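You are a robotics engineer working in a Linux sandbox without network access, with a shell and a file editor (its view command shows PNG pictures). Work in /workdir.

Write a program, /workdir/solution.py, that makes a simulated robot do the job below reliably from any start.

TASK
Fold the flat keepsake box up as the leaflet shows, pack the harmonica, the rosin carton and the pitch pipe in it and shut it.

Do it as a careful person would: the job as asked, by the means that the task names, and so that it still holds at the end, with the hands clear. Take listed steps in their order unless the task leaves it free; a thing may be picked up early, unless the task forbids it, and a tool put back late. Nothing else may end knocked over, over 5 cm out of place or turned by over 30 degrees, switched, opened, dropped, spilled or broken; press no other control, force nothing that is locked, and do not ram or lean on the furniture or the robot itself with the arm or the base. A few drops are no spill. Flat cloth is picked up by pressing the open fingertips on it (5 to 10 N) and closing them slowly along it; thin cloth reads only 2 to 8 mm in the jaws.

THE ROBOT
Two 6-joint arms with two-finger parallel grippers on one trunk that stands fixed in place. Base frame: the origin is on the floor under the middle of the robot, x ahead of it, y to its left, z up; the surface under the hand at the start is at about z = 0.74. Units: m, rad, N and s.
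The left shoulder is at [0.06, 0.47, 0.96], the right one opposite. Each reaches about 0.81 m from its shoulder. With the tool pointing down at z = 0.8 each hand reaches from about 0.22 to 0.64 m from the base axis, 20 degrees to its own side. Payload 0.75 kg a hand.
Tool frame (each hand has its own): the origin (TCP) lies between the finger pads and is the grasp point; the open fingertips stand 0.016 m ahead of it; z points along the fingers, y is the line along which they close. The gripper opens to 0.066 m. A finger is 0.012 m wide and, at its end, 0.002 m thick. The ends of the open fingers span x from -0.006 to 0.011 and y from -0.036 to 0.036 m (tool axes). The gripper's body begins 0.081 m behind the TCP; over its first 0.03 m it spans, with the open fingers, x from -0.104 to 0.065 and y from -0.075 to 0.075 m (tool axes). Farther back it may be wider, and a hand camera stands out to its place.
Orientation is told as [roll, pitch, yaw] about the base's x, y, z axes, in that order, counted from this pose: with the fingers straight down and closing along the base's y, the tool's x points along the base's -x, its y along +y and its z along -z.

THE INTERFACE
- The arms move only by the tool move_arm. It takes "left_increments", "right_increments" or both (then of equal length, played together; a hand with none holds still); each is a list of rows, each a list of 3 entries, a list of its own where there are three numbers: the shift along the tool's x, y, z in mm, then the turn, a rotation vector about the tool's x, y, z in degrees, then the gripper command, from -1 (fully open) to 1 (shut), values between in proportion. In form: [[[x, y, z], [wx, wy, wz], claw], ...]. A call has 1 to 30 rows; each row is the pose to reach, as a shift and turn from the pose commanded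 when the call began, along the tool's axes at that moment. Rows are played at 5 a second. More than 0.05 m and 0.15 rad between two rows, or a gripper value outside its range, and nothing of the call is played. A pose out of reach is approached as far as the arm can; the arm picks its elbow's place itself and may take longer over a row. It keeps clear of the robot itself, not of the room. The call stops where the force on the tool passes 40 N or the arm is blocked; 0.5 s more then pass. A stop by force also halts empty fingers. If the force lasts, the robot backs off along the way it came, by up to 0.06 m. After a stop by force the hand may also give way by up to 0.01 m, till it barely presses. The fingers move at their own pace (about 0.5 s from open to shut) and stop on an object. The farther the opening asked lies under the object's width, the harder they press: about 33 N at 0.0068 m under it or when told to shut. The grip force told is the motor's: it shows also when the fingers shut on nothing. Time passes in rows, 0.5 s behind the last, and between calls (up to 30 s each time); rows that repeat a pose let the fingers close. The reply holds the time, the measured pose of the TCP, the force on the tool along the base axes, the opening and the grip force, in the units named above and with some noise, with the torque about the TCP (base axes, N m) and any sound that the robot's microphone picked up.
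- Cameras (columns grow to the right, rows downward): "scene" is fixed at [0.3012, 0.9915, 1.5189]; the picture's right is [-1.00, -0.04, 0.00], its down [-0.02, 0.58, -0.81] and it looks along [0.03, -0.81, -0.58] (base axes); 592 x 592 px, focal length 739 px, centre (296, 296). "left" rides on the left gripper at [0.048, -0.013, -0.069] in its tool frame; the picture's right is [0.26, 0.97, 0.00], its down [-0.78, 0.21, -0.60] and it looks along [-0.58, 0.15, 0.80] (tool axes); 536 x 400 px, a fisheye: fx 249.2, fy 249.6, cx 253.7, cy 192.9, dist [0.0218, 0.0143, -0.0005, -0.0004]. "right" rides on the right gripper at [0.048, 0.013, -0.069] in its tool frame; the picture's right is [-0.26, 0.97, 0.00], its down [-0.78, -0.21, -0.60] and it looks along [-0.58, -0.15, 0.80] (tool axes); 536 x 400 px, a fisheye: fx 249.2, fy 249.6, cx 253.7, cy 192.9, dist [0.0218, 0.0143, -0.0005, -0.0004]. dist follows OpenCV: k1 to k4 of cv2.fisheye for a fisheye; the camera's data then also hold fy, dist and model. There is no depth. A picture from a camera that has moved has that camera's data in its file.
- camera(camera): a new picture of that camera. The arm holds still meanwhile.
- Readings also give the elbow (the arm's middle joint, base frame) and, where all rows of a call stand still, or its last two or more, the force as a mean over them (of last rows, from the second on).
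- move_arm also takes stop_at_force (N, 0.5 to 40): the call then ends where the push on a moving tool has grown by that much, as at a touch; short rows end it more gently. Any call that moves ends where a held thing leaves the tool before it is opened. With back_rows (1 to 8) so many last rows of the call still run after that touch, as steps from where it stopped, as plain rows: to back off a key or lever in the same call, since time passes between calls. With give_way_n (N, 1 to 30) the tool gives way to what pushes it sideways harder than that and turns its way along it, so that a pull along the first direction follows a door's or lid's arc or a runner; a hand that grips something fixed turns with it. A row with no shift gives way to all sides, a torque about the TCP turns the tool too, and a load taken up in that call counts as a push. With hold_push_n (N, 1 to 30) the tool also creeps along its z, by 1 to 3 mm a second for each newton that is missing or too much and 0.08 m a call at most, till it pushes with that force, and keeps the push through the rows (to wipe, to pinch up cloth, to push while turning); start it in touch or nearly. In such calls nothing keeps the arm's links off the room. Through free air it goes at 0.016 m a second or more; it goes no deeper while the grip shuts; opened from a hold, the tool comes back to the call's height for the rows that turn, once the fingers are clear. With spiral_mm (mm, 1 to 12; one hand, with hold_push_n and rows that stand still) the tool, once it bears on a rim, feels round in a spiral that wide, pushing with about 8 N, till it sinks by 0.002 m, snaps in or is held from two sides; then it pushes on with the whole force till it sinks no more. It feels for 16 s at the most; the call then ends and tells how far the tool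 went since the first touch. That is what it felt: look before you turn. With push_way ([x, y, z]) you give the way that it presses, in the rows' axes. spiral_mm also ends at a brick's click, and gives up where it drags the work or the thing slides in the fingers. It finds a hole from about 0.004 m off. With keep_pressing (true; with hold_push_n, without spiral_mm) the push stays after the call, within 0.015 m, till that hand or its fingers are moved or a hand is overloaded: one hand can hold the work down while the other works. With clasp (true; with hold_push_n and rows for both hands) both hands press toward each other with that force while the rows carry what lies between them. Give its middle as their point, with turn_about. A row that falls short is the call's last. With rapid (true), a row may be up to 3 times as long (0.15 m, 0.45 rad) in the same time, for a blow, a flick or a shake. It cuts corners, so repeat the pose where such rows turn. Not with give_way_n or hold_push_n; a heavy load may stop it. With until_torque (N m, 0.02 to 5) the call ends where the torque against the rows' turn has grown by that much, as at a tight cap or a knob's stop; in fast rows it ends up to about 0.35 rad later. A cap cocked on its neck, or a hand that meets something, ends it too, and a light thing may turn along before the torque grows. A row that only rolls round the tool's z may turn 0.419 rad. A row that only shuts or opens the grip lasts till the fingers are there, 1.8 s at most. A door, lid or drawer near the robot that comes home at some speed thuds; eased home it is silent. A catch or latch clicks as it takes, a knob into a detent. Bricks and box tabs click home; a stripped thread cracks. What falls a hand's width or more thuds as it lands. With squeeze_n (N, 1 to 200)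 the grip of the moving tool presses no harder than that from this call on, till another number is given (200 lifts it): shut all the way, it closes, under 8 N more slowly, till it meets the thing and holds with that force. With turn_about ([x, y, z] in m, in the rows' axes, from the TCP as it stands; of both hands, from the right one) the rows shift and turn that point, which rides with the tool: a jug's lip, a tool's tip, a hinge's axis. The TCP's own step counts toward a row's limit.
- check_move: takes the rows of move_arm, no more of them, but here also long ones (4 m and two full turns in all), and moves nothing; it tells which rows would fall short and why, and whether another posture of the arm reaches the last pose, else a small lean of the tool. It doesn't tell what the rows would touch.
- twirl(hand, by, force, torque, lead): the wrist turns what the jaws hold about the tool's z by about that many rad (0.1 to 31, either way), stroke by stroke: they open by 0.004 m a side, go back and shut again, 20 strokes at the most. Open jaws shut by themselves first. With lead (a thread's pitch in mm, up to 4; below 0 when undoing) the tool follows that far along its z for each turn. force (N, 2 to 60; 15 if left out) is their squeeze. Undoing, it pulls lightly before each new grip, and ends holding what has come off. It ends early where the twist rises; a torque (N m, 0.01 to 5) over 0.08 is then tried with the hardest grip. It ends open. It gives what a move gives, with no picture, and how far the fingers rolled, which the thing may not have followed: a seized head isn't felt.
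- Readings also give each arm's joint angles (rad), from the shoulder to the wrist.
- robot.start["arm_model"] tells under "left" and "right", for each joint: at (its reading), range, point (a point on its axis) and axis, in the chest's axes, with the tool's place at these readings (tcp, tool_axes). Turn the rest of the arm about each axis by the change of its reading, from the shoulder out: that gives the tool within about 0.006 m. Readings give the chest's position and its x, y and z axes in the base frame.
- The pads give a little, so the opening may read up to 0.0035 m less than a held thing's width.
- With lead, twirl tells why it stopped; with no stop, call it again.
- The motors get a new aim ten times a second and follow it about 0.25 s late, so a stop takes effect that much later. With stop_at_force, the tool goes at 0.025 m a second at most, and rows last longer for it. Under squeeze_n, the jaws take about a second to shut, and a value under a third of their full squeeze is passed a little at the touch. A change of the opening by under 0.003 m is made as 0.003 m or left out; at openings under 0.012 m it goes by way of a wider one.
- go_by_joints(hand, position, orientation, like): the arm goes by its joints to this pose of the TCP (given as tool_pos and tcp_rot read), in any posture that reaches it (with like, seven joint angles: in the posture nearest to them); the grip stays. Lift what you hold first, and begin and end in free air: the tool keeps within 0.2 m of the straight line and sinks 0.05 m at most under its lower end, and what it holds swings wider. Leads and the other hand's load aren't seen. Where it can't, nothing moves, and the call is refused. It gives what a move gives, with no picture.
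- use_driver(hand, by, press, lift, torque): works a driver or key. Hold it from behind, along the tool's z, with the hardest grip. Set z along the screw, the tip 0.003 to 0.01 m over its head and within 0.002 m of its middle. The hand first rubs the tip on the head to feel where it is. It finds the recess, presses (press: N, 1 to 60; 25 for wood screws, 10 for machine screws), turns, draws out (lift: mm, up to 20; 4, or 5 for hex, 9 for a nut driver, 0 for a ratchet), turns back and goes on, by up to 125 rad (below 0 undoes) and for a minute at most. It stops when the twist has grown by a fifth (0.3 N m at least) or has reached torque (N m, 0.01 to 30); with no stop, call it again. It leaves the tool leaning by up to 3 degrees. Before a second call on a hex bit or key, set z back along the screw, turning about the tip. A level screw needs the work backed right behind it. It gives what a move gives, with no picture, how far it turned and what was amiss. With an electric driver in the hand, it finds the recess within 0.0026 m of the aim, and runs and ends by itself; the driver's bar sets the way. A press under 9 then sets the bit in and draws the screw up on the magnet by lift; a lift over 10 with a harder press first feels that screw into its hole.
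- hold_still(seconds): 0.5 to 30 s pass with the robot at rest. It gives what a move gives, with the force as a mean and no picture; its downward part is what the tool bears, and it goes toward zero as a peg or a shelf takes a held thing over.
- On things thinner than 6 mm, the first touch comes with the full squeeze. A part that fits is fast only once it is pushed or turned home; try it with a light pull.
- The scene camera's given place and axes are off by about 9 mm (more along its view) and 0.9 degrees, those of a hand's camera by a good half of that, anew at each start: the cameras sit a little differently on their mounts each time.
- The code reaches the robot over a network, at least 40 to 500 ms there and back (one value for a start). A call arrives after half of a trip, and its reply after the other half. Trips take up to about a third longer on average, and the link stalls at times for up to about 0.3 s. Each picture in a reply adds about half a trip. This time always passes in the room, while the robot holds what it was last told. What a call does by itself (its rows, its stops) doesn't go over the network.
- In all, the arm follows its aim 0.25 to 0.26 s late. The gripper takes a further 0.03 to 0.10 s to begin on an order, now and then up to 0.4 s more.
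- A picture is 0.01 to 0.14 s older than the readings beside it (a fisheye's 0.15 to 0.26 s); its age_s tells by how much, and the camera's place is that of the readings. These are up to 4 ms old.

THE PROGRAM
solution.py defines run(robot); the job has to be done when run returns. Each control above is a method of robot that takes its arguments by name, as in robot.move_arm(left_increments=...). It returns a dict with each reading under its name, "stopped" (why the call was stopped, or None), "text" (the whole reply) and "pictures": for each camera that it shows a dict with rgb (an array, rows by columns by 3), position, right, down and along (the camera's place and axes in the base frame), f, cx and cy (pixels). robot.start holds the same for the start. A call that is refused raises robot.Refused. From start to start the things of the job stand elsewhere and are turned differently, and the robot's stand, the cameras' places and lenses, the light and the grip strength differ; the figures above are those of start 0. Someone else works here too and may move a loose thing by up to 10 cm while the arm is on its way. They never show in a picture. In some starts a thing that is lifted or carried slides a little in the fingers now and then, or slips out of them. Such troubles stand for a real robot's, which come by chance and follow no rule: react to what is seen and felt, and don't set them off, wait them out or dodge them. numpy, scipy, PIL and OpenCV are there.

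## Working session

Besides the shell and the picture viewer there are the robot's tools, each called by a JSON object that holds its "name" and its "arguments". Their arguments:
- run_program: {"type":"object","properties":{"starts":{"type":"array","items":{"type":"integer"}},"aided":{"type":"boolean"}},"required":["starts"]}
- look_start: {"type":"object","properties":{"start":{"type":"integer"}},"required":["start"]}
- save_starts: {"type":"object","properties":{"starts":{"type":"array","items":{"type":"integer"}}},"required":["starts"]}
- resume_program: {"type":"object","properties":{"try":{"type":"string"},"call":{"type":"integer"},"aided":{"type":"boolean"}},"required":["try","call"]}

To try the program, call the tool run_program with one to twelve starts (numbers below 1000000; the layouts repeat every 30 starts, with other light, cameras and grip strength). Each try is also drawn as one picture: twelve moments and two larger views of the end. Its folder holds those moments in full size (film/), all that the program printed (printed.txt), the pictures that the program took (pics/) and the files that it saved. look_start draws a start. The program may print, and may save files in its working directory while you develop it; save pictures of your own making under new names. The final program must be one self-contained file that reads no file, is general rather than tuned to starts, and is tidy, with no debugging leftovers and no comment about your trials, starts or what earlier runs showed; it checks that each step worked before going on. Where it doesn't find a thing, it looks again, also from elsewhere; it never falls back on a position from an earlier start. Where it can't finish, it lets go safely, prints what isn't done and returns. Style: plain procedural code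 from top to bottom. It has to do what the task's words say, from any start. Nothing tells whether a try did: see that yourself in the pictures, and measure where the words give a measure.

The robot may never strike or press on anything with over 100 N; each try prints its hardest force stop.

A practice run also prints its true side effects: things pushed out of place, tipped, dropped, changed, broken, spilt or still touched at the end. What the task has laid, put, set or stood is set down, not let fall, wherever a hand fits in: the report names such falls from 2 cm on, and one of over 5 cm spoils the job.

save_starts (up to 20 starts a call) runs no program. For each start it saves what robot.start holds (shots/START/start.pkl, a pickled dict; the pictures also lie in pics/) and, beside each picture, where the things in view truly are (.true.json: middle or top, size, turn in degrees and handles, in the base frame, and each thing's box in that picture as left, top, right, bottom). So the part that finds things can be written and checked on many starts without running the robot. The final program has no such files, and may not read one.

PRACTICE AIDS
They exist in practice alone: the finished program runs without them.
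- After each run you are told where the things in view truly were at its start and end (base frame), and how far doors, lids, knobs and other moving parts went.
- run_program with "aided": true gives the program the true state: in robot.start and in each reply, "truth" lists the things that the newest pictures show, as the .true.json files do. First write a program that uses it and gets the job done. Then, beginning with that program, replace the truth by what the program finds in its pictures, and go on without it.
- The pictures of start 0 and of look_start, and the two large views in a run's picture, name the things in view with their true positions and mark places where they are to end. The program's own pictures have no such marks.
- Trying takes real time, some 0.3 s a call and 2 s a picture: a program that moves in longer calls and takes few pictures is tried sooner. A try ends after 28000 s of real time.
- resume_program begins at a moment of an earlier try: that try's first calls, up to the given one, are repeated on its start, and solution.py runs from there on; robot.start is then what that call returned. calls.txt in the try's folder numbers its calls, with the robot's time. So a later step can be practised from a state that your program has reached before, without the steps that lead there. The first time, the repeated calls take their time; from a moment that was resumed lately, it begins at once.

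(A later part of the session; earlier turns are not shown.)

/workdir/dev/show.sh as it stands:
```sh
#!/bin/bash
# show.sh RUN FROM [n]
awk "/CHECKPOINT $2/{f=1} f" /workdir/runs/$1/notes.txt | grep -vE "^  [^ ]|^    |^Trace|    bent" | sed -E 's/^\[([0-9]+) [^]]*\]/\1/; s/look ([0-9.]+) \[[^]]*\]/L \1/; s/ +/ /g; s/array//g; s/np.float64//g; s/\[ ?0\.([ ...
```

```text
truly, parts that move: flat keepsake box front wall turns from 90 (shut) to 0 (open) degrees: -0 at the start, -2.5 to 90.7 on the way, 89.4 at the end; flat keepsake box wall top turns from 90 (shut) to 0 (open) degrees: -0 at the start, -0.3 to 90.8 on the way, 89.8 at the end; flat keepsake box right front ear turns from 90 (shut) to 0 (open) degrees: -0 at the start, -78.9 to 152.1 on the way, 89.6 at the end; flat keepsake box right side turns from 90 (shut) to 0 (open) degrees: 0 at the start, 0 to 162 on the way, 89.4 at the end; flat keepsake box inner wall turns from 90 (shut) to 0 (open) degrees: 0 at the start, 0 to 129.8 on the way, 89.4 at the end; flat keepsake box left front ear turns from 90 (shut) to 0 (open) degrees: -0 at the start, -69.4 to 149.5 on the way, 89.6 at the end; flat keepsake box left side turns from 90 (shut) to 0 (open) degrees: 0 at the start, 0 to 158.2 on the way, 89.8 at the end; flat keepsake box back wall turns from 90 (shut) to 0 (open) degrees: -0 at the start, -1.1 to 90.7 on the way, 90.6 at the end
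DONE back wall=91 lid=90 flap=90 far wing=88 near wing=88 [ 0.369 -0.044 14.   ]

start 45: the program ran to its end; ended at 2549 s after 1345 calls; force stops 8, the hardest at 53 N; side effects: none; picture: runs/075_start45/film.png
truly, at the start (base frame, m): flat keepsake box middle [0.424, -0.114, 0.741], turned 160.0 degrees; harmonica middle [0.589, 0.117, 0.749], turned -17.0 degrees; flat keepsake box inside top [0.423, -0.115, 0.743], turned 160.0 degrees; rosin carton middle [0.301, 0.112, 0.749], turned -43.0 degrees; pitch pipe middle [0.475, 0.15, 0.748], turned -69.0 degrees; flat keepsake box right side middle [0.314, -0.074, 0.741], turned to 0.0 degrees (shut 90.0, open 0.0); flat keepsake box right back ear middle [0.272, -0.189, 0.741], turned to 0.0 degrees (shut 90.0, open 0.0); flat keepsake box back wall middle [0.382, -0.229, 0.741], turned to -0.0 degrees (shut 90.0, open 0.0); flat keepsake box right front ear middle [0.355, 0.041, 0.741], turned to -0.0 degrees (shut 90.0, open 0.0); flat keepsake box inner wall middle [0.485, 0.055, 0.741], turned to 0.0 degrees (shut 90.0, open 0.0); flat keepsake box front wall middle [0.465, 0.001, 0.741], turned to -0.0 degrees (shut 90.0, open 0.0); flat keepsake box right lid wing middle [0.241, -0.306, 0.741], turned to 0.0 degrees (shut 90.0, open 0.0); flat keepsake box wall top middle [0.475, 0.028, 0.741], turned to -0.0 degrees (shut 90.0, open 0.0); flat keepsake box lid middle [0.343, -0.339, 0.741], turned to 0.0 degrees (shut 90.0, open 0.0); flat keepsake box left side middle [0.534, -0.154, 0.741], turned to 0.0 degrees (shut 90.0, open 0.0); flat keepsake box left back ear middle [0.493, -0.268, 0.741], turned to 0.0 degrees (shut 90.0, open 0.0)
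truly, at the end (base frame, m): flat keepsake box middle [0.349, -0.042, 0.741], turned -167.0 degrees; flat keepsake box inside top [0.35, -0.043, 0.743], turned -167.0 degrees; flat keepsake box wall top middle [0.328, 0.049, 0.792], turned to 90.8 degrees (shut 90.0, open 0.0); flat keepsake box front wall middle [0.328, 0.053, 0.767], turned to 89.4 degrees (shut 90.0, open 0.0); flat keepsake box inner wall middle [0.329, 0.046, 0.767], turned to 88.4 degrees (shut 90.0, open 0.0); flat keepsake box lid flap middle [0.33, 0.043, 0.77], turned to 90.6 degrees (shut 90.0, open 0.0); flat keepsake box right back ear middle [0.307, -0.142, 0.767], turned to 100.4 degrees (shut 90.0, open 0.0); flat keepsake box back wall middle [0.371, -0.136, 0.767], turned to 90.6 degrees (shut 90.0, open 0.0); flat keepsake box lid middle [0.35, -0.046, 0.792], turned to 89.7 degrees (shut 90.0, open 0.0); flat keepsake box left lid wing middle [0.435, -0.023, 0.772], turned to 87.9 degrees (shut 90.0, open 0.0); flat keepsake box left side middle [0.439, -0.021, 0.767], turned to 89.5 degrees (shut 90.0, open 0.0); flat keepsake box right lid wing middle [0.264, -0.062, 0.772], turned to 87.9 degrees (shut 90.0, open 0.0); flat keepsake box right side middle [0.26, -0.062, 0.767], turned to 89.4 degrees (shut 90.0, open 0.0)
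truly, parts that move: flat keepsake box right side turns from 90 (shut) to 0 (open) degrees: 0 at the start, 0 to 159.7 on the way, 89.4 at the end; flat keepsake box right back ear turns from 90 (shut) to 0 (open) degrees: 0 at the start, -75.4 to 172 on the way, 100.4 at the end; flat keepsake box back wall turns from 90 (shut) to 0 (open) degrees: -0 at the start, -15 to 90.6 on the way, 90.6 at the end; flat keepsake box right front ear turns from 90 (shut) to 0 (open) degrees: -0 at the start, -75.4 to 149.2 on the way, 89.6 at the end; flat keepsake box inner wall turns from 90 (shut) to 0 (open) degrees: 0 at the start, 0 to 124.7 on the way, 88.4 at the end; flat keepsake box front wall turns from 90 (shut) to 0 (open) degrees: -0 at the start, -1.7 to 93.7 on the way, 89.4 at the end; flat keepsake box right lid wing turns from 90 (shut) to 0 (open) degrees: 0 at the start, -3.7 to 109.4 on the way, 87.9 at the end; flat keepsake box wall top turns from 90 (shut) to 0 (open) degrees: -0 at the start, -0.1 to 92 on the way, 90.8 at the end
Trouble in raising the near side: the box was lost from sight.
DONE back wall=91 lid=90 flap=91 far wing=88 near wing=88 [ 0.349 -0.042 13.   ]

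start 51: the program ran to its end; ended at 2502 s after 1352 calls; force stops 1, the hardest at 40 N; side effects: none; picture: runs/075_start51/film.png
truly, at the start (base frame, m): flat keepsake box middle [0.378, -0.195, 0.741], turned 167.0 degrees; harmonica middle [0.524, 0.074, 0.749], turned -80.0 degrees; flat keepsake box inside top [0.377, -0.196, 0.743], turned 167.0 degrees; rosin carton middle [0.402, 0.077, 0.749], turned 16.0 degrees; pitch pipe middle [0.302, 0.169, 0.748], turned -115.0 degrees; flat keepsake box inner wall middle [0.417, -0.02, 0.741], turned to 0.0 degrees (shut 90.0, open 0.0); flat keepsake box right front ear middle [0.291, -0.049, 0.741], turned to -0.0 degrees (shut 90.0, open 0.0); flat keepsake box wall top middle [0.411, -0.047, 0.741], turned to -0.0 degrees (shut 90.0, open 0.0); flat keepsake box front wall middle [0.405, -0.075, 0.741], turned to -0.0 degrees (shut 90.0, open 0.0); flat keepsake box right side middle [0.264, -0.169, 0.741], turned to 0.0 degrees (shut 90.0, open 0.0); flat keepsake box right back ear middle [0.237, -0.288, 0.741], turned to 0.0 degrees (shut 90.0, open 0.0); flat keepsake box back wall middle [0.351, -0.314, 0.741], turned to -0.0 degrees (shut 90.0, open 0.0); flat keepsake box left side middle [0.492, -0.221, 0.741], turned to 0.0 degrees (shut 90.0, open 0.0); flat keepsake box left front ear middle [0.519, -0.101, 0.741], turned to -0.0 degrees (shut 90.0, open 0.0); flat keepsake box left back ear middle [0.465, -0.339, 0.741], turned to 0.0 degrees (shut 90.0, open 0.0); flat keepsake box right lid wing middle [0.22, -0.408, 0.741], turned to 0.0 degrees (shut 90.0, open 0.0)
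truly, at the end (base frame, m): flat keepsake box middle [0.354, -0.048, 0.741], turned -162.0 degrees; flat keepsake box inside top [0.355, -0.049, 0.743], turned -162.0 degrees; flat keepsake box wall top middle [0.326, 0.041, 0.793], turned to 89.3 degrees (shut 90.0, open 0.0); flat keepsake box front wall middle [0.325, 0.045, 0.767], turned to 89.4 degrees (shut 90.0, open 0.0); flat keepsake box right back ear middle [0.322, -0.154, 0.767], turned to 93.5 degrees (shut 90.0, open 0.0); flat keepsake box inner wall middle [0.327, 0.038, 0.767], turned to 89.9 degrees (shut 90.0, open 0.0); flat keepsake box lid flap middle [0.328, 0.035, 0.769], turned to 90.1 degrees (shut 90.0, open 0.0); flat keepsake box back wall middle [0.384, -0.14, 0.767], turned to 90.6 degrees (shut 90.0, open 0.0); flat keepsake box right lid wing middle [0.271, -0.076, 0.771], turned to 87.9 degrees (shut 90.0, open 0.0); flat keepsake box right side middle [0.267, -0.076, 0.767], turned to 89.3 degrees (shut 90.0, open 0.0); flat keepsake box lid middle [0.356, -0.052, 0.791], turned to 90.2 degrees (shut 90.0, open 0.0); flat keepsake box left lid wing middle [0.438, -0.022, 0.771], turned to 87.9 degrees (shut 90.0, open 0.0); flat keepsake box left side middle [0.442, -0.02, 0.767], turned to 89.4 degrees (shut 90.0, open 0.0); box leaflet middle [0.691, -0.328, 0.873], turned -91.0 degrees
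truly, parts that move: flat keepsake box inner wall turns from 90 (shut) to 0 (open) degrees: 0 at the start, 0 to 123.4 on the way, 89.9 at the end; flat keepsake box right front ear turns from 90 (shut) to 0 (open) degrees: -0 at the start, -72.2 to 152.5 on the way, 89.6 at the end; flat keepsake box wall top turns from 90 (shut) to 0 (open) degrees: -0 at the start, -0.1 to 90.6 on the way, 89.3 at the end; flat keepsake box front wall turns from 90 (shut) to 0 (open) degrees: -0 at the start, -1.2 to 90.6 on the way, 89.4 at the end; flat keepsake box right side turns from 90 (shut) to 0 (open) degrees: 0 at the start, 0 to 159.2 on the way, 89.3 at the end; flat keepsake box right back ear turns from 90 (shut) to 0 (open) degrees: 0 at the start, -72.2 to 172 on the way, 93.5 at the end; flat keepsake box back wall turns from 90 (shut) to 0 (open) degrees: -0 at the start, -0.9 to 90.6 on the way, 90.6 at the end; flat keepsake box left side turns from 90 (shut) to 0 (open) degrees: 0 at the start, 0 to 154.4 on the way, 89.4 at the end
Trouble in creasing the far wing: the box could not be moved into place.
DONE back wall=91 lid=90 flap=90 far wing=88 near wing=88 [ 0.354 -0.048 18.   ]

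start 57: the program ran to its end; ended at 2937 s after 1921 calls; force stops 4, the hardest at 40 N; side effects: none; picture: runs/075_start57/film.png
truly, at the start (base frame, m): flat keepsake box middle [0.442, -0.22, 0.741], turned -178.0 degrees; harmonica middle [0.302, 0.055, 0.749], turned 108.0 degrees; flat keepsake box inside top [0.442, -0.222, 0.743], turned -178.0 degrees; rosin carton middle [0.519, 0.123, 0.749], turned -131.0 degrees; pitch pipe middle [0.344, 0.172, 0.748], turned 159.0 degrees; flat keepsake box right side middle [0.325, -0.224, 0.741], turned to 0.0 degrees (shut 90.0, open 0.0); flat keepsake box right front ear middle [0.321, -0.102, 0.741], turned to -0.0 degrees (shut 90.0, open 0.0); flat keepsake box front wall middle [0.438, -0.098, 0.741], turned to -0.0 degrees (shut 90.0, open 0.0); flat keepsake box right back ear middle [0.33, -0.346, 0.741], turned to 0.0 degrees (shut 90.0, open 0.0); flat keepsake box back wall middle [0.447, -0.342, 0.741], turned to -0.0 degrees (shut 90.0, open 0.0); flat keepsake box wall top middle [0.437, -0.069, 0.741], turned to -0.0 degrees (shut 90.0, open 0.0); flat keepsake box inner wall middle [0.436, -0.04, 0.741], turned to 0.0 degrees (shut 90.0, open 0.0); flat keepsake box left side middle [0.559, -0.216, 0.741], turned to 0.0 degrees (shut 90.0, open 0.0); flat keepsake box left front ear middle [0.555, -0.093, 0.741], turned to -0.0 degrees (shut 90.0, open 0.0); flat keepsake box left back ear middle [0.564, -0.337, 0.741], turned to 0.0 degrees (shut 90.0, open 0.0); flat keepsake box right lid wing middle [0.344, -0.466, 0.741], turned to 0.0 degrees (shut 90.0, open 0.0)
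truly, at the end (base frame, m): flat keepsake box middle [0.355, 0.01, 0.741], turned 176.0 degrees; harmonica middle [0.389, 0.008, 0.752], turned 88.0 degrees; flat keepsake box inside top [0.355, 0.008, 0.743], turned 176.0 degrees; rosin carton middle [0.327, -0.035, 0.752], turned 89.0 degrees; pitch pipe middle [0.33, 0.041, 0.751], turned 126.0 degrees; flat keepsake box left lid wing middle [0.441, -0.179, 0.857], turned to 54.2 degrees (shut 90.0, open 0.0); flat keepsake box lid flap middle [0.339, -0.223, 0.931], turned to 85.4 degrees (shut 90.0, open 0.0); flat keepsake box lid middle [0.342, -0.183, 0.845], turned to 16.3 degrees (shut 90.0, open 0.0); flat keepsake box left back ear middle [0.412, -0.084, 0.767], turned to 97.0 degrees (shut 90.0, open 0.0); flat keepsake box right lid wing middle [0.245, -0.165, 0.858], turned to 56.0 degrees (shut 90.0, open 0.0); flat keepsake box left side middle [0.447, 0.003, 0.767], turned to 89.9 degrees (shut 90.0, open 0.0); flat keepsake box wall top middle [0.362, 0.103, 0.793], turned to 86.4 degrees (shut 90.0, open 0.0); flat keepsake box back wall middle [0.347, -0.107, 0.757], turned to 36.4 degrees (shut 90.0, open 0.0); flat keepsake box right back ear middle [0.286, -0.075, 0.768], turned to 97.3 degrees (shut 90.0, open 0.0); flat keepsake box inner wall middle [0.362, 0.099, 0.768], turned to 92.8 degrees (shut 90.0, open 0.0); flat keepsake box front wall middle [0.362, 0.106, 0.767], turned to 89.4 degrees (shut 90.0, open 0.0)
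truly, parts that move: flat keepsake box right side turns from 90 (shut) to 0 (open) degrees: 0 at the start, 0 to 158.1 on the way, 88.9 at the end; flat keepsake box right front ear turns from 90 (shut) to 0 (open) degrees: -0 at the start, -70.5 to 152.6 on the way, 89.6 at the end; flat keepsake box front wall turns from 90 (shut) to 0 (open) degrees: -0 at the start, -2.2 to 90.7 on the way, 89.4 at the end; flat keepsake box right back ear turns from 90 (shut) to 0 (open) degrees: 0 at the start, -70.4 to 172 on the way, 97.3 at the end; flat keepsake box back wall turns from 90 (shut) to 0 (open) degrees: -0 at the start, -1.1 to 90.7 on the way, 36.4 at the end; flat keepsake box wall top turns from 90 (shut) to 0 (open) degrees: -0 at the start, -0.2 to 89.6 on the way, 86.4 at the end; flat keepsake box inner wall turns from 90 (shut) to 0 (open) degrees: 0 at the start, 0 to 127.2 on the way, 92.8 at the end; flat keepsake box left side turns from 90 (shut) to 0 (open) degrees: 0 at the start, 0 to 161.7 on the way, 89.9 at the end
FAILED shut TooLong()

start 39: the program ran to its end; ended at 2882 s after 1556 calls; force stops 9, the hardest at 47 N; side effects: none; picture: runs/075_start39/film.png
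truly, at the start (base frame, m): flat keepsake box middle [0.266, -0.166, 0.741], turned -176.0 degrees; harmonica middle [0.488, 0.268, 0.749], turned -59.0 degrees; flat keepsake box inside top [0.266, -0.167, 0.743], turned -176.0 degrees; rosin carton middle [0.448, 0.147, 0.749], turned 127.0 degrees; pitch pipe middle [0.295, 0.222, 0.748], turned 163.0 degrees; flat keepsake box left front ear middle [0.374, -0.035, 0.741], turned to -0.0 degrees (shut 90.0, open 0.0); flat keepsake box front wall middle [0.257, -0.044, 0.741], turned to -0.0 degrees (shut 90.0, open 0.0); flat keepsake box wall top middle [0.255, -0.015, 0.741], turned to -0.0 degrees (shut 90.0, open 0.0); flat keepsake box inner wall middle [0.253, 0.013, 0.741], turned to 0.0 degrees (shut 90.0, open 0.0); flat keepsake box left side middle [0.383, -0.158, 0.741], turned to 0.0 degrees (shut 90.0, open 0.0); box leaflet middle [0.609, -0.117, 0.873], turned -89.0 degrees; flat keepsake box right front ear middle [0.14, -0.052, 0.741], turned to -0.0 degrees (shut 90.0, open 0.0); flat keepsake box left back ear middle [0.391, -0.279, 0.741], turned to 0.0 degrees (shut 90.0, open 0.0); flat keepsake box right side middle [0.149, -0.174, 0.741], turned to 0.0 degrees (shut 90.0, open 0.0); flat keepsake box back wall middle [0.274, -0.288, 0.741], turned to -0.0 degrees (shut 90.0, open 0.0); flat keepsake box right back ear middle [0.157, -0.295, 0.741], turned to 0.0 degrees (shut 90.0, open 0.0)
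truly, at the end (base frame, m): flat keepsake box middle [0.354, -0.047, 0.741], turned -164.0 degrees; flat keepsake box inside top [0.355, -0.049, 0.743], turned -164.0 degrees; flat keepsake box wall top middle [0.328, 0.043, 0.793], turned to 90.2 degrees (shut 90.0, open 0.0); flat keepsake box front wall middle [0.327, 0.046, 0.767], turned to 89.4 degrees (shut 90.0, open 0.0); flat keepsake box lid flap middle [0.33, 0.036, 0.771], turned to 90.9 degrees (shut 90.0, open 0.0); flat keepsake box inner wall middle [0.329, 0.039, 0.767], turned to 89.0 degrees (shut 90.0, open 0.0); flat keepsake box right back ear middle [0.318, -0.151, 0.767], turned to 96.8 degrees (shut 90.0, open 0.0); flat keepsake box back wall middle [0.381, -0.14, 0.767], turned to 90.6 degrees (shut 90.0, open 0.0); flat keepsake box lid middle [0.356, -0.051, 0.792], turned to 89.4 degrees (shut 90.0, open 0.0); flat keepsake box right lid wing middle [0.27, -0.072, 0.772], turned to 87.8 degrees (shut 90.0, open 0.0); flat keepsake box right side middle [0.266, -0.073, 0.767], turned to 89.2 degrees (shut 90.0, open 0.0); flat keepsake box left lid wing middle [0.439, -0.024, 0.772], turned to 87.8 degrees (shut 90.0, open 0.0); flat keepsake box left side middle [0.443, -0.022, 0.767], turned to 89.2 degrees (shut 90.0, open 0.0)
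truly, parts that move: flat keepsake box left front ear turns from 90 (shut) to 0 (open) degrees: -0 at the start, -61 to 149.9 on the way, 89.6 at the end; flat keepsake box front wall turns from 90 (shut) to 0 (open) degrees: -0 at the start, -3.1 to 90.5 on the way, 89.4 at the end; flat keepsake box wall top turns from 90 (shut) to 0 (open) degrees: -0 at the start, -0.1 to 91.5 on the way, 90.2 at the end; flat keepsake box inner wall turns from 90 (shut) to 0 (open) degrees: 0 at the start, 0 to 124.9 on the way, 89 at the end; flat keepsake box left side turns from 90 (shut) to 0 (open) degrees: 0 at the start, 0 to 155.9 on the way, 89.2 at the end; flat keepsake box right front ear turns from 90 (shut) to 0 (open) degrees: -0 at the start, -32.3 to 90.8 on the way, 89.6 at the end; flat keepsake box left back ear turns from 90 (shut) to 0 (open) degrees: 0 at the start, -61 to 172 on the way, 95.2 at the end; flat keepsake box right side turns from 90 (shut) to 0 (open) degrees: 0 at the start, 0 to 156.9 on the way, 89.2 at the end
DONE back wall=91 lid=89 flap=91 far wing=88 near wing=88 [ 0.354 -0.047 16.   ]

start 30: the program ran to its end; ended at 3070 s after 1775 calls; force stops 15, the hardest at 51 N; side effects: none; picture: runs/075_start30/film.png
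truly, at the start (base frame, m): flat keepsake box middle [0.373, -0.141, 0.741], turned 159.0 degrees; harmonica middle [0.399, 0.234, 0.749], turned -105.0 degrees; flat keepsake box inside top [0.373, -0.143, 0.743], turned 159.0 degrees; rosin carton middle [0.521, 0.126, 0.749], turned -71.0 degrees; pitch pipe middle [0.269, 0.126, 0.748], turned -51.0 degrees; flat keepsake box inner wall middle [0.437, 0.027, 0.741], turned to 0.0 degrees (shut 90.0, open 0.0); flat keepsake box right front ear middle [0.307, 0.015, 0.741], turned to -0.0 degrees (shut 90.0, open 0.0); flat keepsake box wall top middle [0.427, 0.0, 0.741], turned to -0.0 degrees (shut 90.0, open 0.0); flat keepsake box front wall middle [0.416, -0.027, 0.741], turned to -0.0 degrees (shut 90.0, open 0.0); flat keepsake box right side middle [0.264, -0.1, 0.741], turned to 0.0 degrees (shut 90.0, open 0.0); flat keepsake box right back ear middle [0.221, -0.214, 0.741], turned to 0.0 degrees (shut 90.0, open 0.0); flat keepsake box back wall middle [0.33, -0.256, 0.741], turned to -0.0 degrees (shut 90.0, open 0.0); flat keepsake box left front ear middle [0.526, -0.068, 0.741], turned to -0.0 degrees (shut 90.0, open 0.0); flat keepsake box left side middle [0.483, -0.182, 0.741], turned to 0.0 degrees (shut 90.0, open 0.0); flat keepsake box right lid wing middle [0.188, -0.331, 0.741], turned to 0.0 degrees (shut 90.0, open 0.0); flat keepsake box left back ear middle [0.44, -0.296, 0.741], turned to 0.0 degrees (shut 90.0, open 0.0)
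truly, at the end (base frame, m): flat keepsake box middle [0.366, -0.041, 0.741], turned -169.0 degrees; flat keepsake box inside top [0.366, -0.043, 0.743], turned -169.0 degrees; flat keepsake box wall top middle [0.347, 0.051, 0.792], turned to 92.1 degrees (shut 90.0, open 0.0); flat keepsake box front wall middle [0.347, 0.054, 0.767], turned to 89.4 degrees (shut 90.0, open 0.0); flat keepsake box inner wall middle [0.348, 0.047, 0.767], turned to 87.1 degrees (shut 90.0, open 0.0); flat keepsake box lid flap middle [0.349, 0.044, 0.768], turned to 89.9 degrees (shut 90.0, open 0.0); flat keepsake box right back ear middle [0.321, -0.142, 0.767], turned to 95.0 degrees (shut 90.0, open 0.0); flat keepsake box back wall middle [0.385, -0.135, 0.767], turned to 90.6 degrees (shut 90.0, open 0.0); flat keepsake box lid middle [0.367, -0.045, 0.791], turned to 90.4 degrees (shut 90.0, open 0.0); flat keepsake box right lid wing middle [0.28, -0.059, 0.771], turned to 87.9 degrees (shut 90.0, open 0.0); flat keepsake box left lid wing middle [0.452, -0.025, 0.771], turned to 88.0 degrees (shut 90.0, open 0.0); flat keepsake box right side middle [0.276, -0.059, 0.767], turned to 89.4 degrees (shut 90.0, open 0.0); flat keepsake box left side middle [0.456, -0.023, 0.767], turned to 89.8 degrees (shut 90.0, open 0.0)
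truly, parts that move: flat keepsake box inner wall turns from 90 (shut) to 0 (open) degrees: 0 at the start, 0 to 112.9 on the way, 87.1 at the end; flat keepsake box right front ear turns from 90 (shut) to 0 (open) degrees: -0 at the start, -57.1 to 152.4 on the way, 89.6 at the end; flat keepsake box wall top turns from 90 (shut) to 0 (open) degrees: -0 at the start, -0.1 to 93.9 on the way, 92.1 at the end; flat keepsake box front wall turns from 90 (shut) to 0 (open) degrees: -0 at the start, -2.2 to 91.1 on the way, 89.4 at the end; flat keepsake box right side turns from 90 (shut) to 0 (open) degrees: 0 at the start, 0 to 152.8 on the way, 89.4 at the end; flat keepsake box right back ear turns from 90 (shut) to 0 (open) degrees: 0 at the start, -57.1 to 172 on the way, 95 at the end; flat keepsake box back wall turns from 90 (shut) to 0 (open) degrees: -0 at the start, -1.1 to 90.6 on the way, 90.6 at the end; flat keepsake box left front ear turns from 90 (shut) to 0 (open) degrees: -0 at the start, -72.5 to 147.7 on the way, 89.6 at the end
DONE back wall=91 lid=90 flap=90 far wing=88 near wing=88 [ 0.366 -0.041 11.   ]

start 35: the program ran to its end; ended at 2400 s after 1320 calls; force stops 6, the hardest at 50 N; side effects: none; picture: runs/075_start35/film.png
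truly, at the start (base frame, m): flat keepsake box middle [0.328, -0.158, 0.741], turned -175.0 degrees; harmonica middle [0.484, 0.183, 0.749], turned 78.0 degrees; flat keepsake box inside top [0.328, -0.159, 0.743], turned -175.0 degrees; rosin carton middle [0.355, 0.29, 0.749], turned 174.0 degrees; pitch pipe middle [0.283, 0.122, 0.748], turned 171.0 degrees; flat keepsake box front wall middle [0.317, -0.036, 0.741], turned to -0.0 degrees (shut 90.0, open 0.0); flat keepsake box wall top middle [0.314, -0.007, 0.741], turned to -0.0 degrees (shut 90.0, open 0.0); flat keepsake box inner wall middle [0.312, 0.021, 0.741], turned to 0.0 degrees (shut 90.0, open 0.0); flat keepsake box left front ear middle [0.433, -0.025, 0.741], turned to -0.0 degrees (shut 90.0, open 0.0); flat keepsake box left side middle [0.444, -0.147, 0.741], turned to 0.0 degrees (shut 90.0, open 0.0); flat keepsake box right front ear middle [0.2, -0.046, 0.741], turned to -0.0 degrees (shut 90.0, open 0.0); flat keepsake box right side middle [0.211, -0.168, 0.741], turned to 0.0 degrees (shut 90.0, open 0.0); flat keepsake box back wall middle [0.339, -0.279, 0.741], turned to -0.0 degrees (shut 90.0, open 0.0); flat keepsake box left back ear middle [0.455, -0.268, 0.741], turned to 0.0 degrees (shut 90.0, open 0.0); flat keepsake box right back ear middle [0.222, -0.289, 0.741], turned to 0.0 degrees (shut 90.0, open 0.0); box leaflet middle [0.679, -0.171, 0.873], turned -90.0 degrees
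truly, at the end (base frame, m): flat keepsake box middle [0.371, -0.048, 0.741], turned -169.0 degrees; flat keepsake box inside top [0.371, -0.049, 0.743], turned -169.0 degrees; flat keepsake box wall top middle [0.352, 0.044, 0.793], turned to 87.8 degrees (shut 90.0, open 0.0); flat keepsake box front wall middle [0.351, 0.047, 0.767], turned to 89.4 degrees (shut 90.0, open 0.0); flat keepsake box inner wall middle [0.353, 0.04, 0.768], turned to 91.4 degrees (shut 90.0, open 0.0); flat keepsake box lid flap middle [0.353, 0.037, 0.771], turned to 90.8 degrees (shut 90.0, open 0.0); flat keepsake box right back ear middle [0.326, -0.149, 0.767], turned to 94.9 degrees (shut 90.0, open 0.0); flat keepsake box back wall middle [0.39, -0.142, 0.767], turned to 90.6 degrees (shut 90.0, open 0.0); flat keepsake box lid middle [0.371, -0.052, 0.792], turned to 89.5 degrees (shut 90.0, open 0.0); flat keepsake box right lid wing middle [0.285, -0.066, 0.772], turned to 87.8 degrees (shut 90.0, open 0.0); flat keepsake box left lid wing middle [0.457, -0.031, 0.772], turned to 87.8 degrees (shut 90.0, open 0.0); flat keepsake box right side middle [0.28, -0.066, 0.767], turned to 89.2 degrees (shut 90.0, open 0.0); flat keepsake box left side middle [0.461, -0.03, 0.767], turned to 89.2 degrees (shut 90.0, open 0.0)
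truly, parts that move: flat keepsake box front wall turns from 90 (shut) to 0 (open) degrees: -0 at the start, -1.8 to 90.6 on the way, 89.4 at the end; flat keepsake box wall top turns from 90 (shut) to 0 (open) degrees: -0 at the start, -0.1 to 89.5 on the way, 87.8 at the end; flat keepsake box inner wall turns from 90 (shut) to 0 (open) degrees: 0 at the start, 0 to 128.1 on the way, 91.4 at the end; flat keepsake box left front ear turns from 90 (shut) to 0 (open) degrees: -0 at the start, -55.1 to 149.7 on the way, 89.6 at the end; flat keepsake box left side turns from 90 (shut) to 0 (open) degrees: 0 at the start, 0 to 151.9 on the way, 89.2 at the end; flat keepsake box right front ear turns from 90 (shut) to 0 (open) degrees: -0 at the start, -78.8 to 152.5 on the way, 89.6 at the end; flat keepsake box right side turns from 90 (shut) to 0 (open) degrees: 0 at the start, 0 to 162.1 on the way, 89.2 at the end; flat keepsake box back wall turns from 90 (shut) to 0 (open) degrees: -0 at the start, -20.2 to 90.6 on the way, 90.6 at the end
Trouble in raising the near side: the box was lost from sight.
DONE back wall=91 lid=90 flap=91 far wing=88 near wing=88 [ 0.371 -0.048 11.   ]
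```

```bash
cd /workdir; for d in runs/075_*; do echo "== $d: $(grep CHECKPOINT $d/notes.txt | sed -E 's/\[([0-9]+) ([0-9]+)s [0-9]+s\] CHECKPOINT (.*)/\3@\2/' | tr '\n' ' ')"; cat $d/printed.txt | cut -c1-200; done
```

```text
== runs/075_start30: calibrate@119 room@150 far@553 near@779 ears@984 front@1361 flap@1650 nwing@2338 fwing@2565 stand@2738 pack@2932 shut@3056 
DONE back wall=91 lid=90 flap=90 far wing=88 near wing=88 [ 0.366 -0.041 11.   ]
== runs/075_start32: calibrate@143 room@213 far@605 
Trouble in raising the near side: the box was lost from sight.
Trouble in raising the near side: the box was lost from sight.
Trouble in raising the near side: the box was lost from sight.
GAVE UP near
== runs/075_start35: calibrate@117 room@146 far@482 near@926 ears@1127 front@1289 flap@1440 nwing@1576 fwing@1774 stand@2092 pack@2265 shut@2386 
Trouble in raising the near side: the box was lost from sight.
DONE back wall=91 lid=90 flap=91 far wing=88 near wing=88 [ 0.371 -0.048 11.   ]
== runs/075_start37: calibrate@115 room@145 far@358 near@572 ears@768 front@946 flap@1095 nwing@1185 fwing@1460 
Trouble in raising the back wall and lid: the box was lost from sight.
Trouble in raising the back wall and lid: the box was lost from sight.
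Trouble in raising the back wall and lid: the box was lost from sight.
GAVE UP stand
== runs/075_start39: calibrate@120 room@151 far@731 near@1057 ears@1263 front@1530 flap@1752 nwing@1986 fwing@2181 stand@2548 pack@2742 shut@2868 
DONE back wall=91 lid=89 flap=91 far wing=88 near wing=88 [ 0.354 -0.047 16.   ]
== runs/075_start41: calibrate@123 room@163 far@482 near@708 ears@915 front@1101 flap@1263 nwing@1360 fwing@1514 stand@1691 pack@1929 shut@2056 
DONE back wall=91 lid=90 flap=90 far wing=88 near wing=88 [ 0.377 -0.048 11.   ]
== runs/075_start43: calibrate@156 room@267 far@631 near@971 ears@1202 front@1425 flap@1689 nwing@2299 fwing@2628 stand@2834 pack@3069 shut@3217 
DONE back wall=91 lid=90 flap=90 far wing=88 near wing=88 [ 0.369 -0.044 14.   ]
== runs/075_start45: calibrate@118 room@192 far@473 near@848 ears@1130 front@1443 flap@1597 nwing@1710 fwing@1907 stand@2230 pack@2409 shut@2535 
Trouble in raising the near side: the box was lost from sight.
DONE back wall=91 lid=90 flap=91 far wing=88 near wing=88 [ 0.349 -0.042 13.   ]
== runs/075_start51: calibrate@114 room@190 far@416 near@685 ears@898 front@1137 flap@1356 nwing@1493 fwing@1918 stand@2109 pack@2365 shut@2488 
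Trouble in creasing the far wing: the box could not be moved into place.
DONE back wall=91 lid=90 flap=90 far wing=88 near wing=88 [ 0.354 -0.048 18.   ]
== runs/075_start52: calibrate@114 room@172 far@613 near@875 ears@1078 front@1762 flap@2537 nwing@2768 fwing@3130 stand@3459 pack@3689 shut@3811 
Trouble in locking the front wall: the box could not be moved into place.
Trouble in locking the front wall: the box could not be moved into place.
Trouble in creasing the far wing: the box could not be moved into place.
DONE back wall=91 lid=89 flap=91 far wing=88 near wing=88 [ 0.364 -0.055  8.   ]
== runs/075_start54: calibrate@117 room@332 far@635 near@908 ears@1109 front@1278 flap@1430 nwing@1572 fwing@1728 stand@1902 pack@2080 shut@2205 
Trouble in making room for the box: the left hand cannot reach [0.486 0.082 0.8  ].
DONE back wall=91 lid=90 flap=90 far wing=88 near wing=88 [ 0.366 -0.047 14.   ]
== runs/075_start57: calibrate@127 room@191 far@478 near@818 ears@1022 front@1217 flap@1380 nwing@1480 fwing@1646 stand@1822 pack@2135 
FAILED shut TooLong()
```

```bash
cd /workdir; dev/show.sh 075_start37 fwing 30; echo; dev/show.sh 075_start32 far 30; echo; dev/show.sh 075_start45 far 22; echo;  dev/show.sh 075_start35 far 22
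```

```text
876 CHECKPOINT fwing
887 L 0.8 [-0.3 -0.9 -0.4] 
903 wing w 0.0
 ODD 909 ["left hand out of reach, approached as far as the arm can: row 19 (row 19: the arm would meet the robot's body; short by 0.0 m and 0.0 rad)"] [[-1.3, 0.4, -5.3]
 ODD 911 ['heard: thud'] [[7.8, -5.5, -0.2], [4.6, 0.9, 0.8]]
917 guesses [(-23210, (0.0), [0, 0, 58, 58]), (-23210, (0.0), [0, 0, 58, 58]), (-15248, (0.0), [65, 23, 58, 58])]
917 L 0.0 [202.1 -240.3 -125.4] backW=65~6.7/-2 lid=23~8.3/-1 flap=82~5.0/83 farWg=58~3.9/67 nearWg=58~4.0/59
923 guesses [(-16733, (0.0), [0, 0, 58, 58]), (-16733, (0.0), [0, 0, 58, 58]), (-11851, (0.0), [69, 33, 58, 58])]
923 L 0.0 [200.6 -240.9 -138.4] backW=69~10.0/-2 lid=33~10.0/-1 flap=82~5.0/83 farWg=58~4.0/67 nearWg=58~4.0/59
930 guesses [(-19243, (0.0), [0, 0, 58, 58]), (-19243, (0.0), [0, 0, 58, 58]), (-12389, (0.0), [69, 42, 58, 58])]
930 L 0.0 [193.9 -244.1 -151.6] backW=69~10.0/-2 lid=42~10.0/-1 flap=82~5.0/83 farWg=58~4.0/67 nearWg=58~4.0/59
937 guesses [(-16748, (0.0), [0, 0, 58, 58]), (-16748, (0.0), [0, 0, 58, 58]), (-16645, (0.0), [12, 0, 58, 58])]
937 L 0.0 [197.4 -238.9 -152.0] backW=12~10.0/-2 lid=0~10.0/-1 flap=82~5.0/83 farWg=58~4.0/67 nearWg=58~4.0/59
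RuntimeError: the box was lost from sight

952 guesses [(-25107, (0.0), [0, 0, 58, 58]), (-25107, (0.0), [0, 0, 58, 58]), (-15526, (0.0), [70, 27, 58, 58])]
952 L 0.0 [205.7 -244.5 -128.7] backW=70~9.7/-2 lid=27~9.9/-1 flap=82~5.0/83 farWg=58~3.9/67 nearWg=58~4.0/59
958 guesses [(-16821, (0.0), [0, 0, 58, 58]), (-16821, (0.0), [0, 0, 58, 58]), (-11877, (0.0), [69, 30, 58, 58])]
958 L 0.0 [199.6 -241.9 -138.4] backW=69~10.0/-2 lid=30~10.0/-1 flap=82~5.0/83 farWg=58~4.0/67 nearWg=58~4.0/59
965 guesses [(-18985, (0.0), [0, 0, 58, 58]), (-18985, (0.0), [0, 0, 58, 58]), (-13024, (0.0), [69, 42, 58, 58])]
965 L 0.0 [191.0 -257.7 -155.9] backW=69~10.0/-2 lid=42~10.0/-1 flap=82~5.0/83 farWg=58~4.0/67 nearWg=58~4.0/59
972 guesses [(-16707, (0.0), [0, 0, 58, 58]), (-16616, (0.0), [0, 0, 58, 58]), (-18169, (0.0), [12, 0, 58, 58])]
972 L 0.0 [203.5 -245.3 -152.3] backW=0~10.0/-2 flap=82~5.0/83 farWg=58~4.0/67 nearWg=58~4.0/59 lid=0~10.0/-1
RuntimeError: the box was lost from sight

987 guesses [(-27421, (0.0), [0, 0, 58, 58]), (-27421, (0.0), [0, 0, 58, 58]), (-15246, (0.0), [70, 24, 58, 58])]
987 L 0.0 [203.6 -240.3 -123.6] backW=70~9.3/-2 lid=24~9.7/-1 flap=82~5.0/83 farWg=58~3.9/67 nearWg=58~4.0/59
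993 guesses [(-16657, (0.0), [0, 0, 58, 58]), (-16657, (0.0), [0, 0, 58, 58]), (-11734, (0.0), [69, 30, 58, 58])]
993 L 0.0 [199.6 -241.9 -136.9] backW=69~10.0/-2 lid=30~10.0/-1 flap=82~5.0/83 farWg=58~4.0/67 nearWg=58~4.0/59
1000 guesses [(-19313, (0.0), [0, 0, 58, 58]), (-19313, (0.0), [0, 0, 58, 58]), (-13267, (0.0), [69, 42, 58, 58])]

316 CHECKPOINT far
327 L 0.7 [11.5 3.7 1.5] farFE=-28~2.0/-35
 ODD 343 ['stopped in row 3 (right hand): the force on the tool passed its limit at 40 N (the readings are from after the stop); the commanded pose is now the measured on
343 stroke near side rest 0 behind 9 lean 33 w 50 reached 0/160 OVER true 11.6 foot -1.3 | -3:w66 f0 a0, -3:w58 f0 a0, -3:w57 f12 a0, -3:w57 f13 a0, 3:w57 f12 a7, 9:w56 f
352 L 0.9 [11.4 5.3 0.4] farFE=-29~2.0/-35 nearS=10~1.6/12 nearFE=2~2.2/0 nearBE=-0~2.4/0
375 stroke near side rest 10 behind 9 lean 50 w 47 reached 0/160 true 70.0 foot -4.2 | -4:w65 f0 a12, -4:w57 f0 a12, -4:w56 f9 a12, -4:w56 f9 a12, 2:w55 f10 a19, 8:w55 f9
 ODD 376 ['stopped in row 2 (right hand): the force on the tool passed its limit at 40 N (the readings are from after the stop); the commanded pose is now the measured on
 ODD 378 ['the right upper arm leant on something, up to 20 N'] [[-0.3, -0.2, 0.0], [9.4, 5.7, 9.7]]
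384 L 0.0 [156.9 56.1 -92.2] farFE=-29~2.0/-35 nearS=48~10.0/37 nearFE=2~6.0/0 nearBE=-0~6.0/-1
 ODD 385 ['the right upper arm leant on something, up to 8 N'] [[-1.0, -0.3, 0.3], [13.7, 5.0, 7.5]]
 ODD 386 ['the right upper arm leant on something, up to 7 N'] [[-0.1, -0.7, 0.3], [1.3, -3.1, 3.6]]
 ODD 388 ['the right upper arm leant on something, up to 6 N'] [[-0.6, -0.3, -0.4], [-14.3, -6.7, -7.2]]
390 L 0.0 [113.2 85.5 -120.3] farFE=-29~2.0/-35 nearS=63~10.0/37 nearFE=2~6.0/0 nearBE=-0~6.0/-1
398 L 0.0 [210.4 22.5 -123.4] farFE=-29~2.0/-35 nearS=57~10.0/37 nearFE=2~6.0/0 nearBE=-0~6.0/-1
 ODD 399 ['the right upper arm leant on something, up to 7 N'] [[-0.4, -0.5, -0.1], [12.7, 9.9, 4.7]]
 ODD 400 ['the right upper arm leant on something, up to 6 N'] [[0.6, 0.2, -0.5], [11.5, 7.9, 3.2]]
 ODD 401 ['the right upper arm leant on something, up to 8 N'] [[0.9, -0.3, 0.2], [9.5, 4.9, 1.2]]
 ODD 403 ['the right upper arm leant on something, up to 6 N'] [[-0.4, -0.3, 0.3], [-13.4, -9.6, -3.5]]
406 L 0.0 [194.6 -63.6 -92.7] farFE=-29~2.0/-35 nearS=78~10.0/37 nearFE=2~6.0/0 nearBE=-0~6.0/-1
RuntimeError: the box was lost from sight

 ODD 415 ['the right upper arm leant on something, up to 7 N'] [[-1.9, 1.2, 0.9], [-0.9, -4.5, 0.3]]
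 ODD 416 ['the right upper arm leant on something, up to 6 N'] [[-0.3, 1.4, 1.7], [-1.3, -3.6, -0.3]]
 ODD 418 ['the right upper arm leant on something, up to 6 N'] [[-1.1, 1.0, 1.7], [-7.7, -5.1, -2.0]]
421 L 0.0 [177.5 55.6 -130.2] farFE=-29~2.0/-35 nearS=45~10.0/37
427 L 0.0 [125.2 83.2 -131.4] farFE=-29~2.0/-35 nearS=60~10.0/37
435 L 0.0 [234.7 -27.9 -113.3] farFE=-29~2.0/-35 nearS=45~10.0/37
443 L 0.0 [171.0 -19.0 -98.0] farFE=-29~2.0/-35 nearS=60~10.0/37
RuntimeError: the box was lost from sight


279 CHECKPOINT far
290 L 0.8 [5.0 2.5 0.2] 
 ODD 311 ['stopped in row 3 (right hand): the force on the tool passed its limit at 40 N (the readings are from after the stop); the commanded pose is now the measured on
311 stroke near side rest 0 behind 9 lean 50 w 49 reached 0/160 OVER true 22.2 foot -2.6 | -3:w66 f0 a0, -3:w59 f3 a0, -3:w59 f12 a0, 3:w59 f11 a7, 9:w58 f10 a14, 15:w58 
320 L 0.9 [4.2 1.9 0.4] nearS=21~1.4/22 nearFE=1~2.2/0 nearBE=-0~2.5/0
338 stroke near side rest 21 behind 11 lean 50 w 46 reached 0/160 true 81.6 foot -10.8 | 0:w65 f0 a22, 0:w58 f2 a22, 0:w57 f9 a22, 6:w57 f10 a29, 12:w56 f9 a37, 18:w55 f8
 ODD 339 ['stopped in row 2 (right hand): the force on the tool passed its limit at 40 N (the readings are from after the stop); the commanded pose is now the measured on
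 ODD 341 ['the right upper arm leant on something, up to 15 N'] [[-0.1, -0.1, -0.1], [8.4, 5.9, 4.0]]
347 L 0.0 [-62.7 -222.1 -99.5] farS=87~2.0/77 nearS=9~10.0/44 nearFE=1~6.0/0 nearBE=-0~6.0/0
 ODD 348 ['the right upper arm leant on something, up to 11 N'] [[0.0, -0.4, -0.1], [13.2, 7.5, 8.7]]
 ODD 349 ['the right upper arm leant on something, up to 10 N'] [[0.1, 0.1, -0.3], [-1.2, -3.8, 0.8]]
 ODD 351 ['the right upper arm leant on something, up to 7 N'] [[-1.0, 0.2, 0.5], [-15.9, -8.4, -9.2]]
353 L 0.0 [80.6 90.1 -100.2] farS=87~2.0/77 nearS=49~9.3/44 nearFE=1~6.0/0 nearBE=-1~5.7/0
361 L 0.0 [4.4 -157.4 -174.5] farS=87~2.0/77 nearS=54~9.4/44 nearFE=1~6.0/0 nearBE=-0~6.0/0
 ODD 362 ['the right upper arm leant on something, up to 8 N'] [[-0.4, 0.2, -0.4], [11.2, 8.0, 5.6]]
 ODD 363 ['the right upper arm leant on something, up to 6 N'] [[0.3, 0.5, -0.1], [10.5, 9.3, 4.4]]
 ODD 364 ['the right upper arm leant on something, up to 7 N'] [[-0.5, 0.2, 0.8], [-2.9, -8.7, 2.7]]
 ODD 366 ['the right upper arm leant on something, up to 6 N'] [[-0.4, 1.0, 1.3], [-13.7, -9.2, -4.2]]
369 L 0.3 [1.5 -1.3 -1.1] farS=87~2.0/78 farFE=-39~2.0/-34 farBE=-36~2.0/-31 nearS=45~4.0/42 nearFE=1~2.5/1 nearBE=0~4.3/0
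RuntimeError: the box was lost from sight

384 L 0.8 [3.9 1.6 -0.4] farS=83~1.5/78 farFE=-39~2.0/-34 nearS=38~1.3/42

302 CHECKPOINT far
313 L 0.8 [-0.4 2.3 0.4] 
328 stroke near side rest 0 behind 9 lean 27 w 46 reached 0/160 SLIP true 7.6 foot -7.7 | -3:w66 f0 a0, -3:w58 f0 a0, -3:w57 f11 a1, 3:w57 f11 a6, 9:w57 f10 a13, 15:w56 f
337 L 0.9 [1.0 2.6 -0.1] nearS=6~1.5/8 nearFE=1~1.9/0 nearBE=-1~2.0/1
358 stroke near side rest 6 behind 9 lean 50 w 47 reached 0/160 true 61.3 foot -1.6 | -3:w66 f0 a8, -3:w58 f0 a8, -3:w56 f9 a8, -3:w56 f9 a8, 3:w56 f9 a15, 9:w55 f9 a21, 
367 L 0.9 [0.2 2.9 0.0] nearS=30~1.2/31 nearFE=1~1.7/0 nearBE=-0~2.5/1
388 stroke near side rest 30 behind 14 lean 50 w 8 reached 0/160 true 133.3 foot -11.4 | 
397 L 0.9 [-0.6 2.6 0.3] nearS=67~0.7/69 nearFE=3~1.6/0 nearBE=3~2.1/0
 ODD 419 ['stopped in row 3 (right hand): the held thing left the tool; the commanded pose is now the measured one'] [[-0.4, -0.2, -0.3], [3.0, 1.2, -0.8]]
421 stroke near side rest 67 behind 37 lean 50 w 14 reached 163/160 true 155.6 foot -37.9 | 
 ODD 422 ['stopped in row 2 (right hand): the force on the tool passed its limit at 40 N (the readings are from after the stop); the commanded pose is now the measured on
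 ODD 424 ['the right upper arm leant on something, up to 8 N'] [[0.9, -0.1, 0.5], [10.0, 5.6, 9.0]]
 ODD 425 ['stopped in row 2 (right hand): the arm was blocked (hand on something outside); the commanded pose is now the measured one'] [[-0.2, 0.2, 0.7], [0.4, 1.5, -1.0
430 L 0.0 [-33.7 -66.9 10.1] farFE=-33~2.0/-26 nearS=12~9.6/85 nearFE=-33~5.9/-31 nearBE=-33~6.0/-31
436 L 0.8 [1.1 1.7 0.7] farFE=-32~2.0/-26 nearS=80~0.6/85 nearFE=-32~1.9/-31 nearBE=-32~1.3/-31
444 L 0.7 [1.5 0.8 0.5] farFE=-32~2.0/-26 nearS=81~1.0/85 nearFE=-33~1.8/-31 nearBE=-32~1.2/-31
455 L 0.7 [-0.1 2.8 0.2] farFE=-32~2.0/-26
479 stroke near side rest 81 behind 46 lean 50 w 12 reached 169/169 true 162.1 foot -47.0 | 
 ODD 480 ['stopped in row 2 (right hand): the force on the tool passed its limit at 41 N (the readings are from after the stop); the commanded pose is now the measured on
488 L 0.0 [-79.4 -220.6 -93.0] farFE=-32~2.0/-26 nearS=22~10.0/93 nearFE=-46~6.0/-41 nearBE=-46~6.0/-41
 ODD 489 ['the right upper arm leant on something, up to 16 N'] [[-0.5, -0.8, 0.2], [16.4, 7.4, 9.6]]
 ODD 490 ['the right upper arm leant on something, up to 10 N'] [[0.4, 0.0, 0.2], [2.6, -3.6, 3.3]]
```

View /workdir/runs/075_start37/film.png

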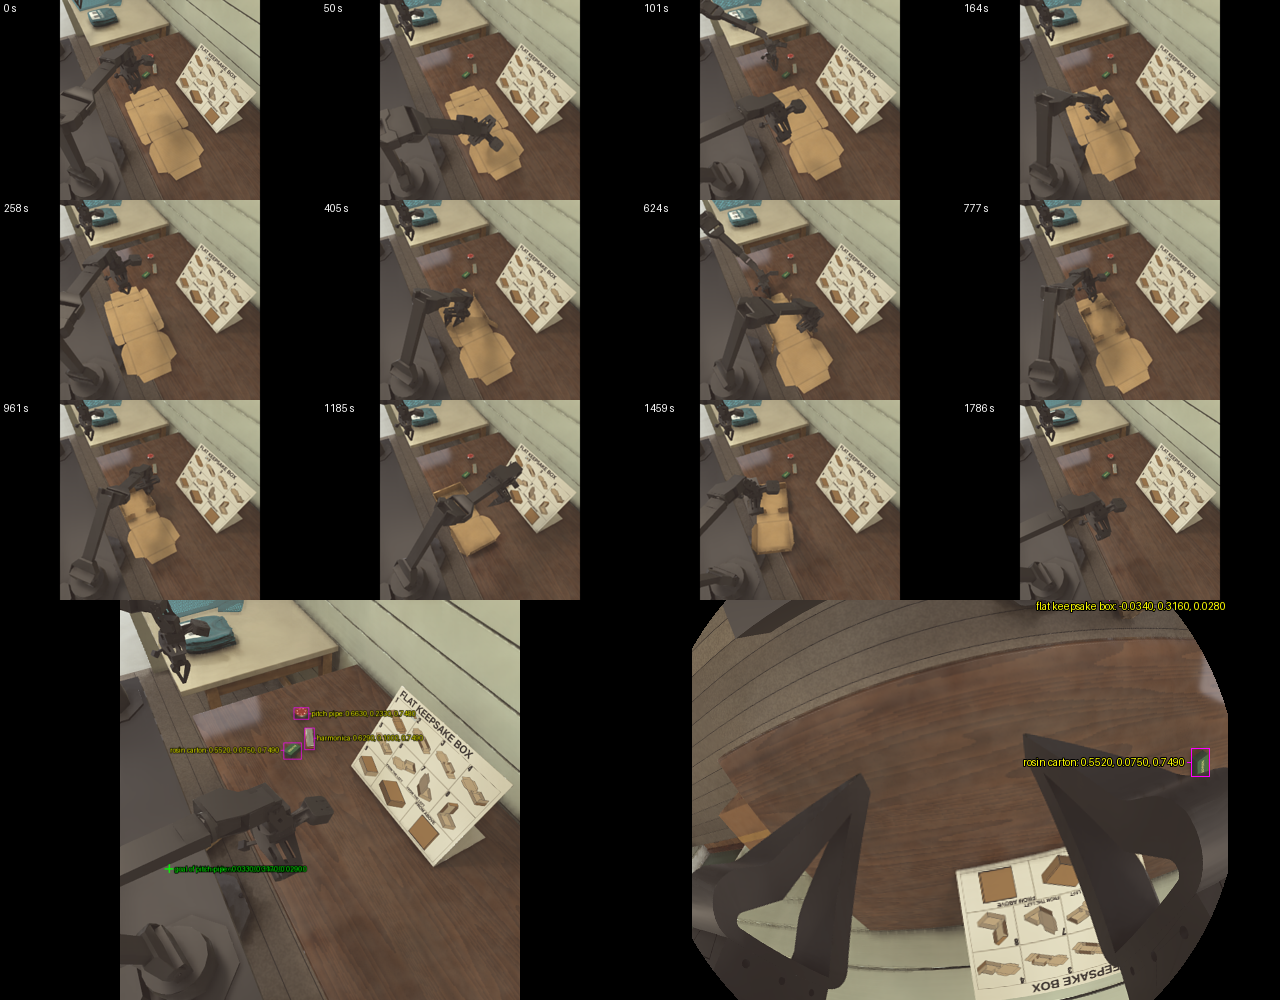

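```bash
cd /workdir; ls runs/075_start32/pics | wc -l; ls runs/075_start32/pics | tail -8; ls runs/075_start32/film; sed -n '372,386p' runs/075_start32/calls.txt | cut -c1-250; echo; sed -n '890,913p' runs/075_start37/calls.txt | cut -c1-200
```

```text
154
524_right.json
524_right.png
528_right.json
528_right.png
532_right.json
532_right.png
536_right.json
536_right.png
00_0s.png
01_36s.png
02_70s.png
03_105s.png
04_159s.png
05_224s.png
06_348s.png
07_486s.png
08_638s.png
09_754s.png
10_886s.png
11_1001s.png
372 712.6 s move_arm
373 714.2 s move_arm
374 716.2 s move_arm
375 717.7 s move_arm
376 719.0 s move_arm
377 721.1 s move_arm
378 726.0 s move_arm
379 727.2 s move_arm
380 727.6 s camera
381 734.7 s move_arm
382 735.8 s move_arm
383 737.0 s move_arm
384 737.4 s camera
385 744.8 s move_arm
386 746.1 s move_arm

890 1488.8 s move_arm
891 1489.8 s move_arm
892 1490.7 s move_arm
893 1491.9 s move_arm
894 1493.3 s move_arm
895 1494.2 s move_arm
896 1495.2 s move_arm
897 1496.2 s move_arm
898 1497.1 s move_arm
899 1498.1 s move_arm
900 1503.5 s move_arm
901 1505.0 s move_arm
902 1506.0 s move_arm
903 1507.4 s move_arm
904 1513.2 s move_arm
905 1514.5 s move_arm
906 1515.7 s move_arm
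907 1517.3 s move_arm
908 1520.7 s move_arm
909 1525.1 s move_arm
910 1525.9 s move_arm
911 1532.0 s move_arm
912 1535.2 s move_arm
913 1536.2 s move_arm
```

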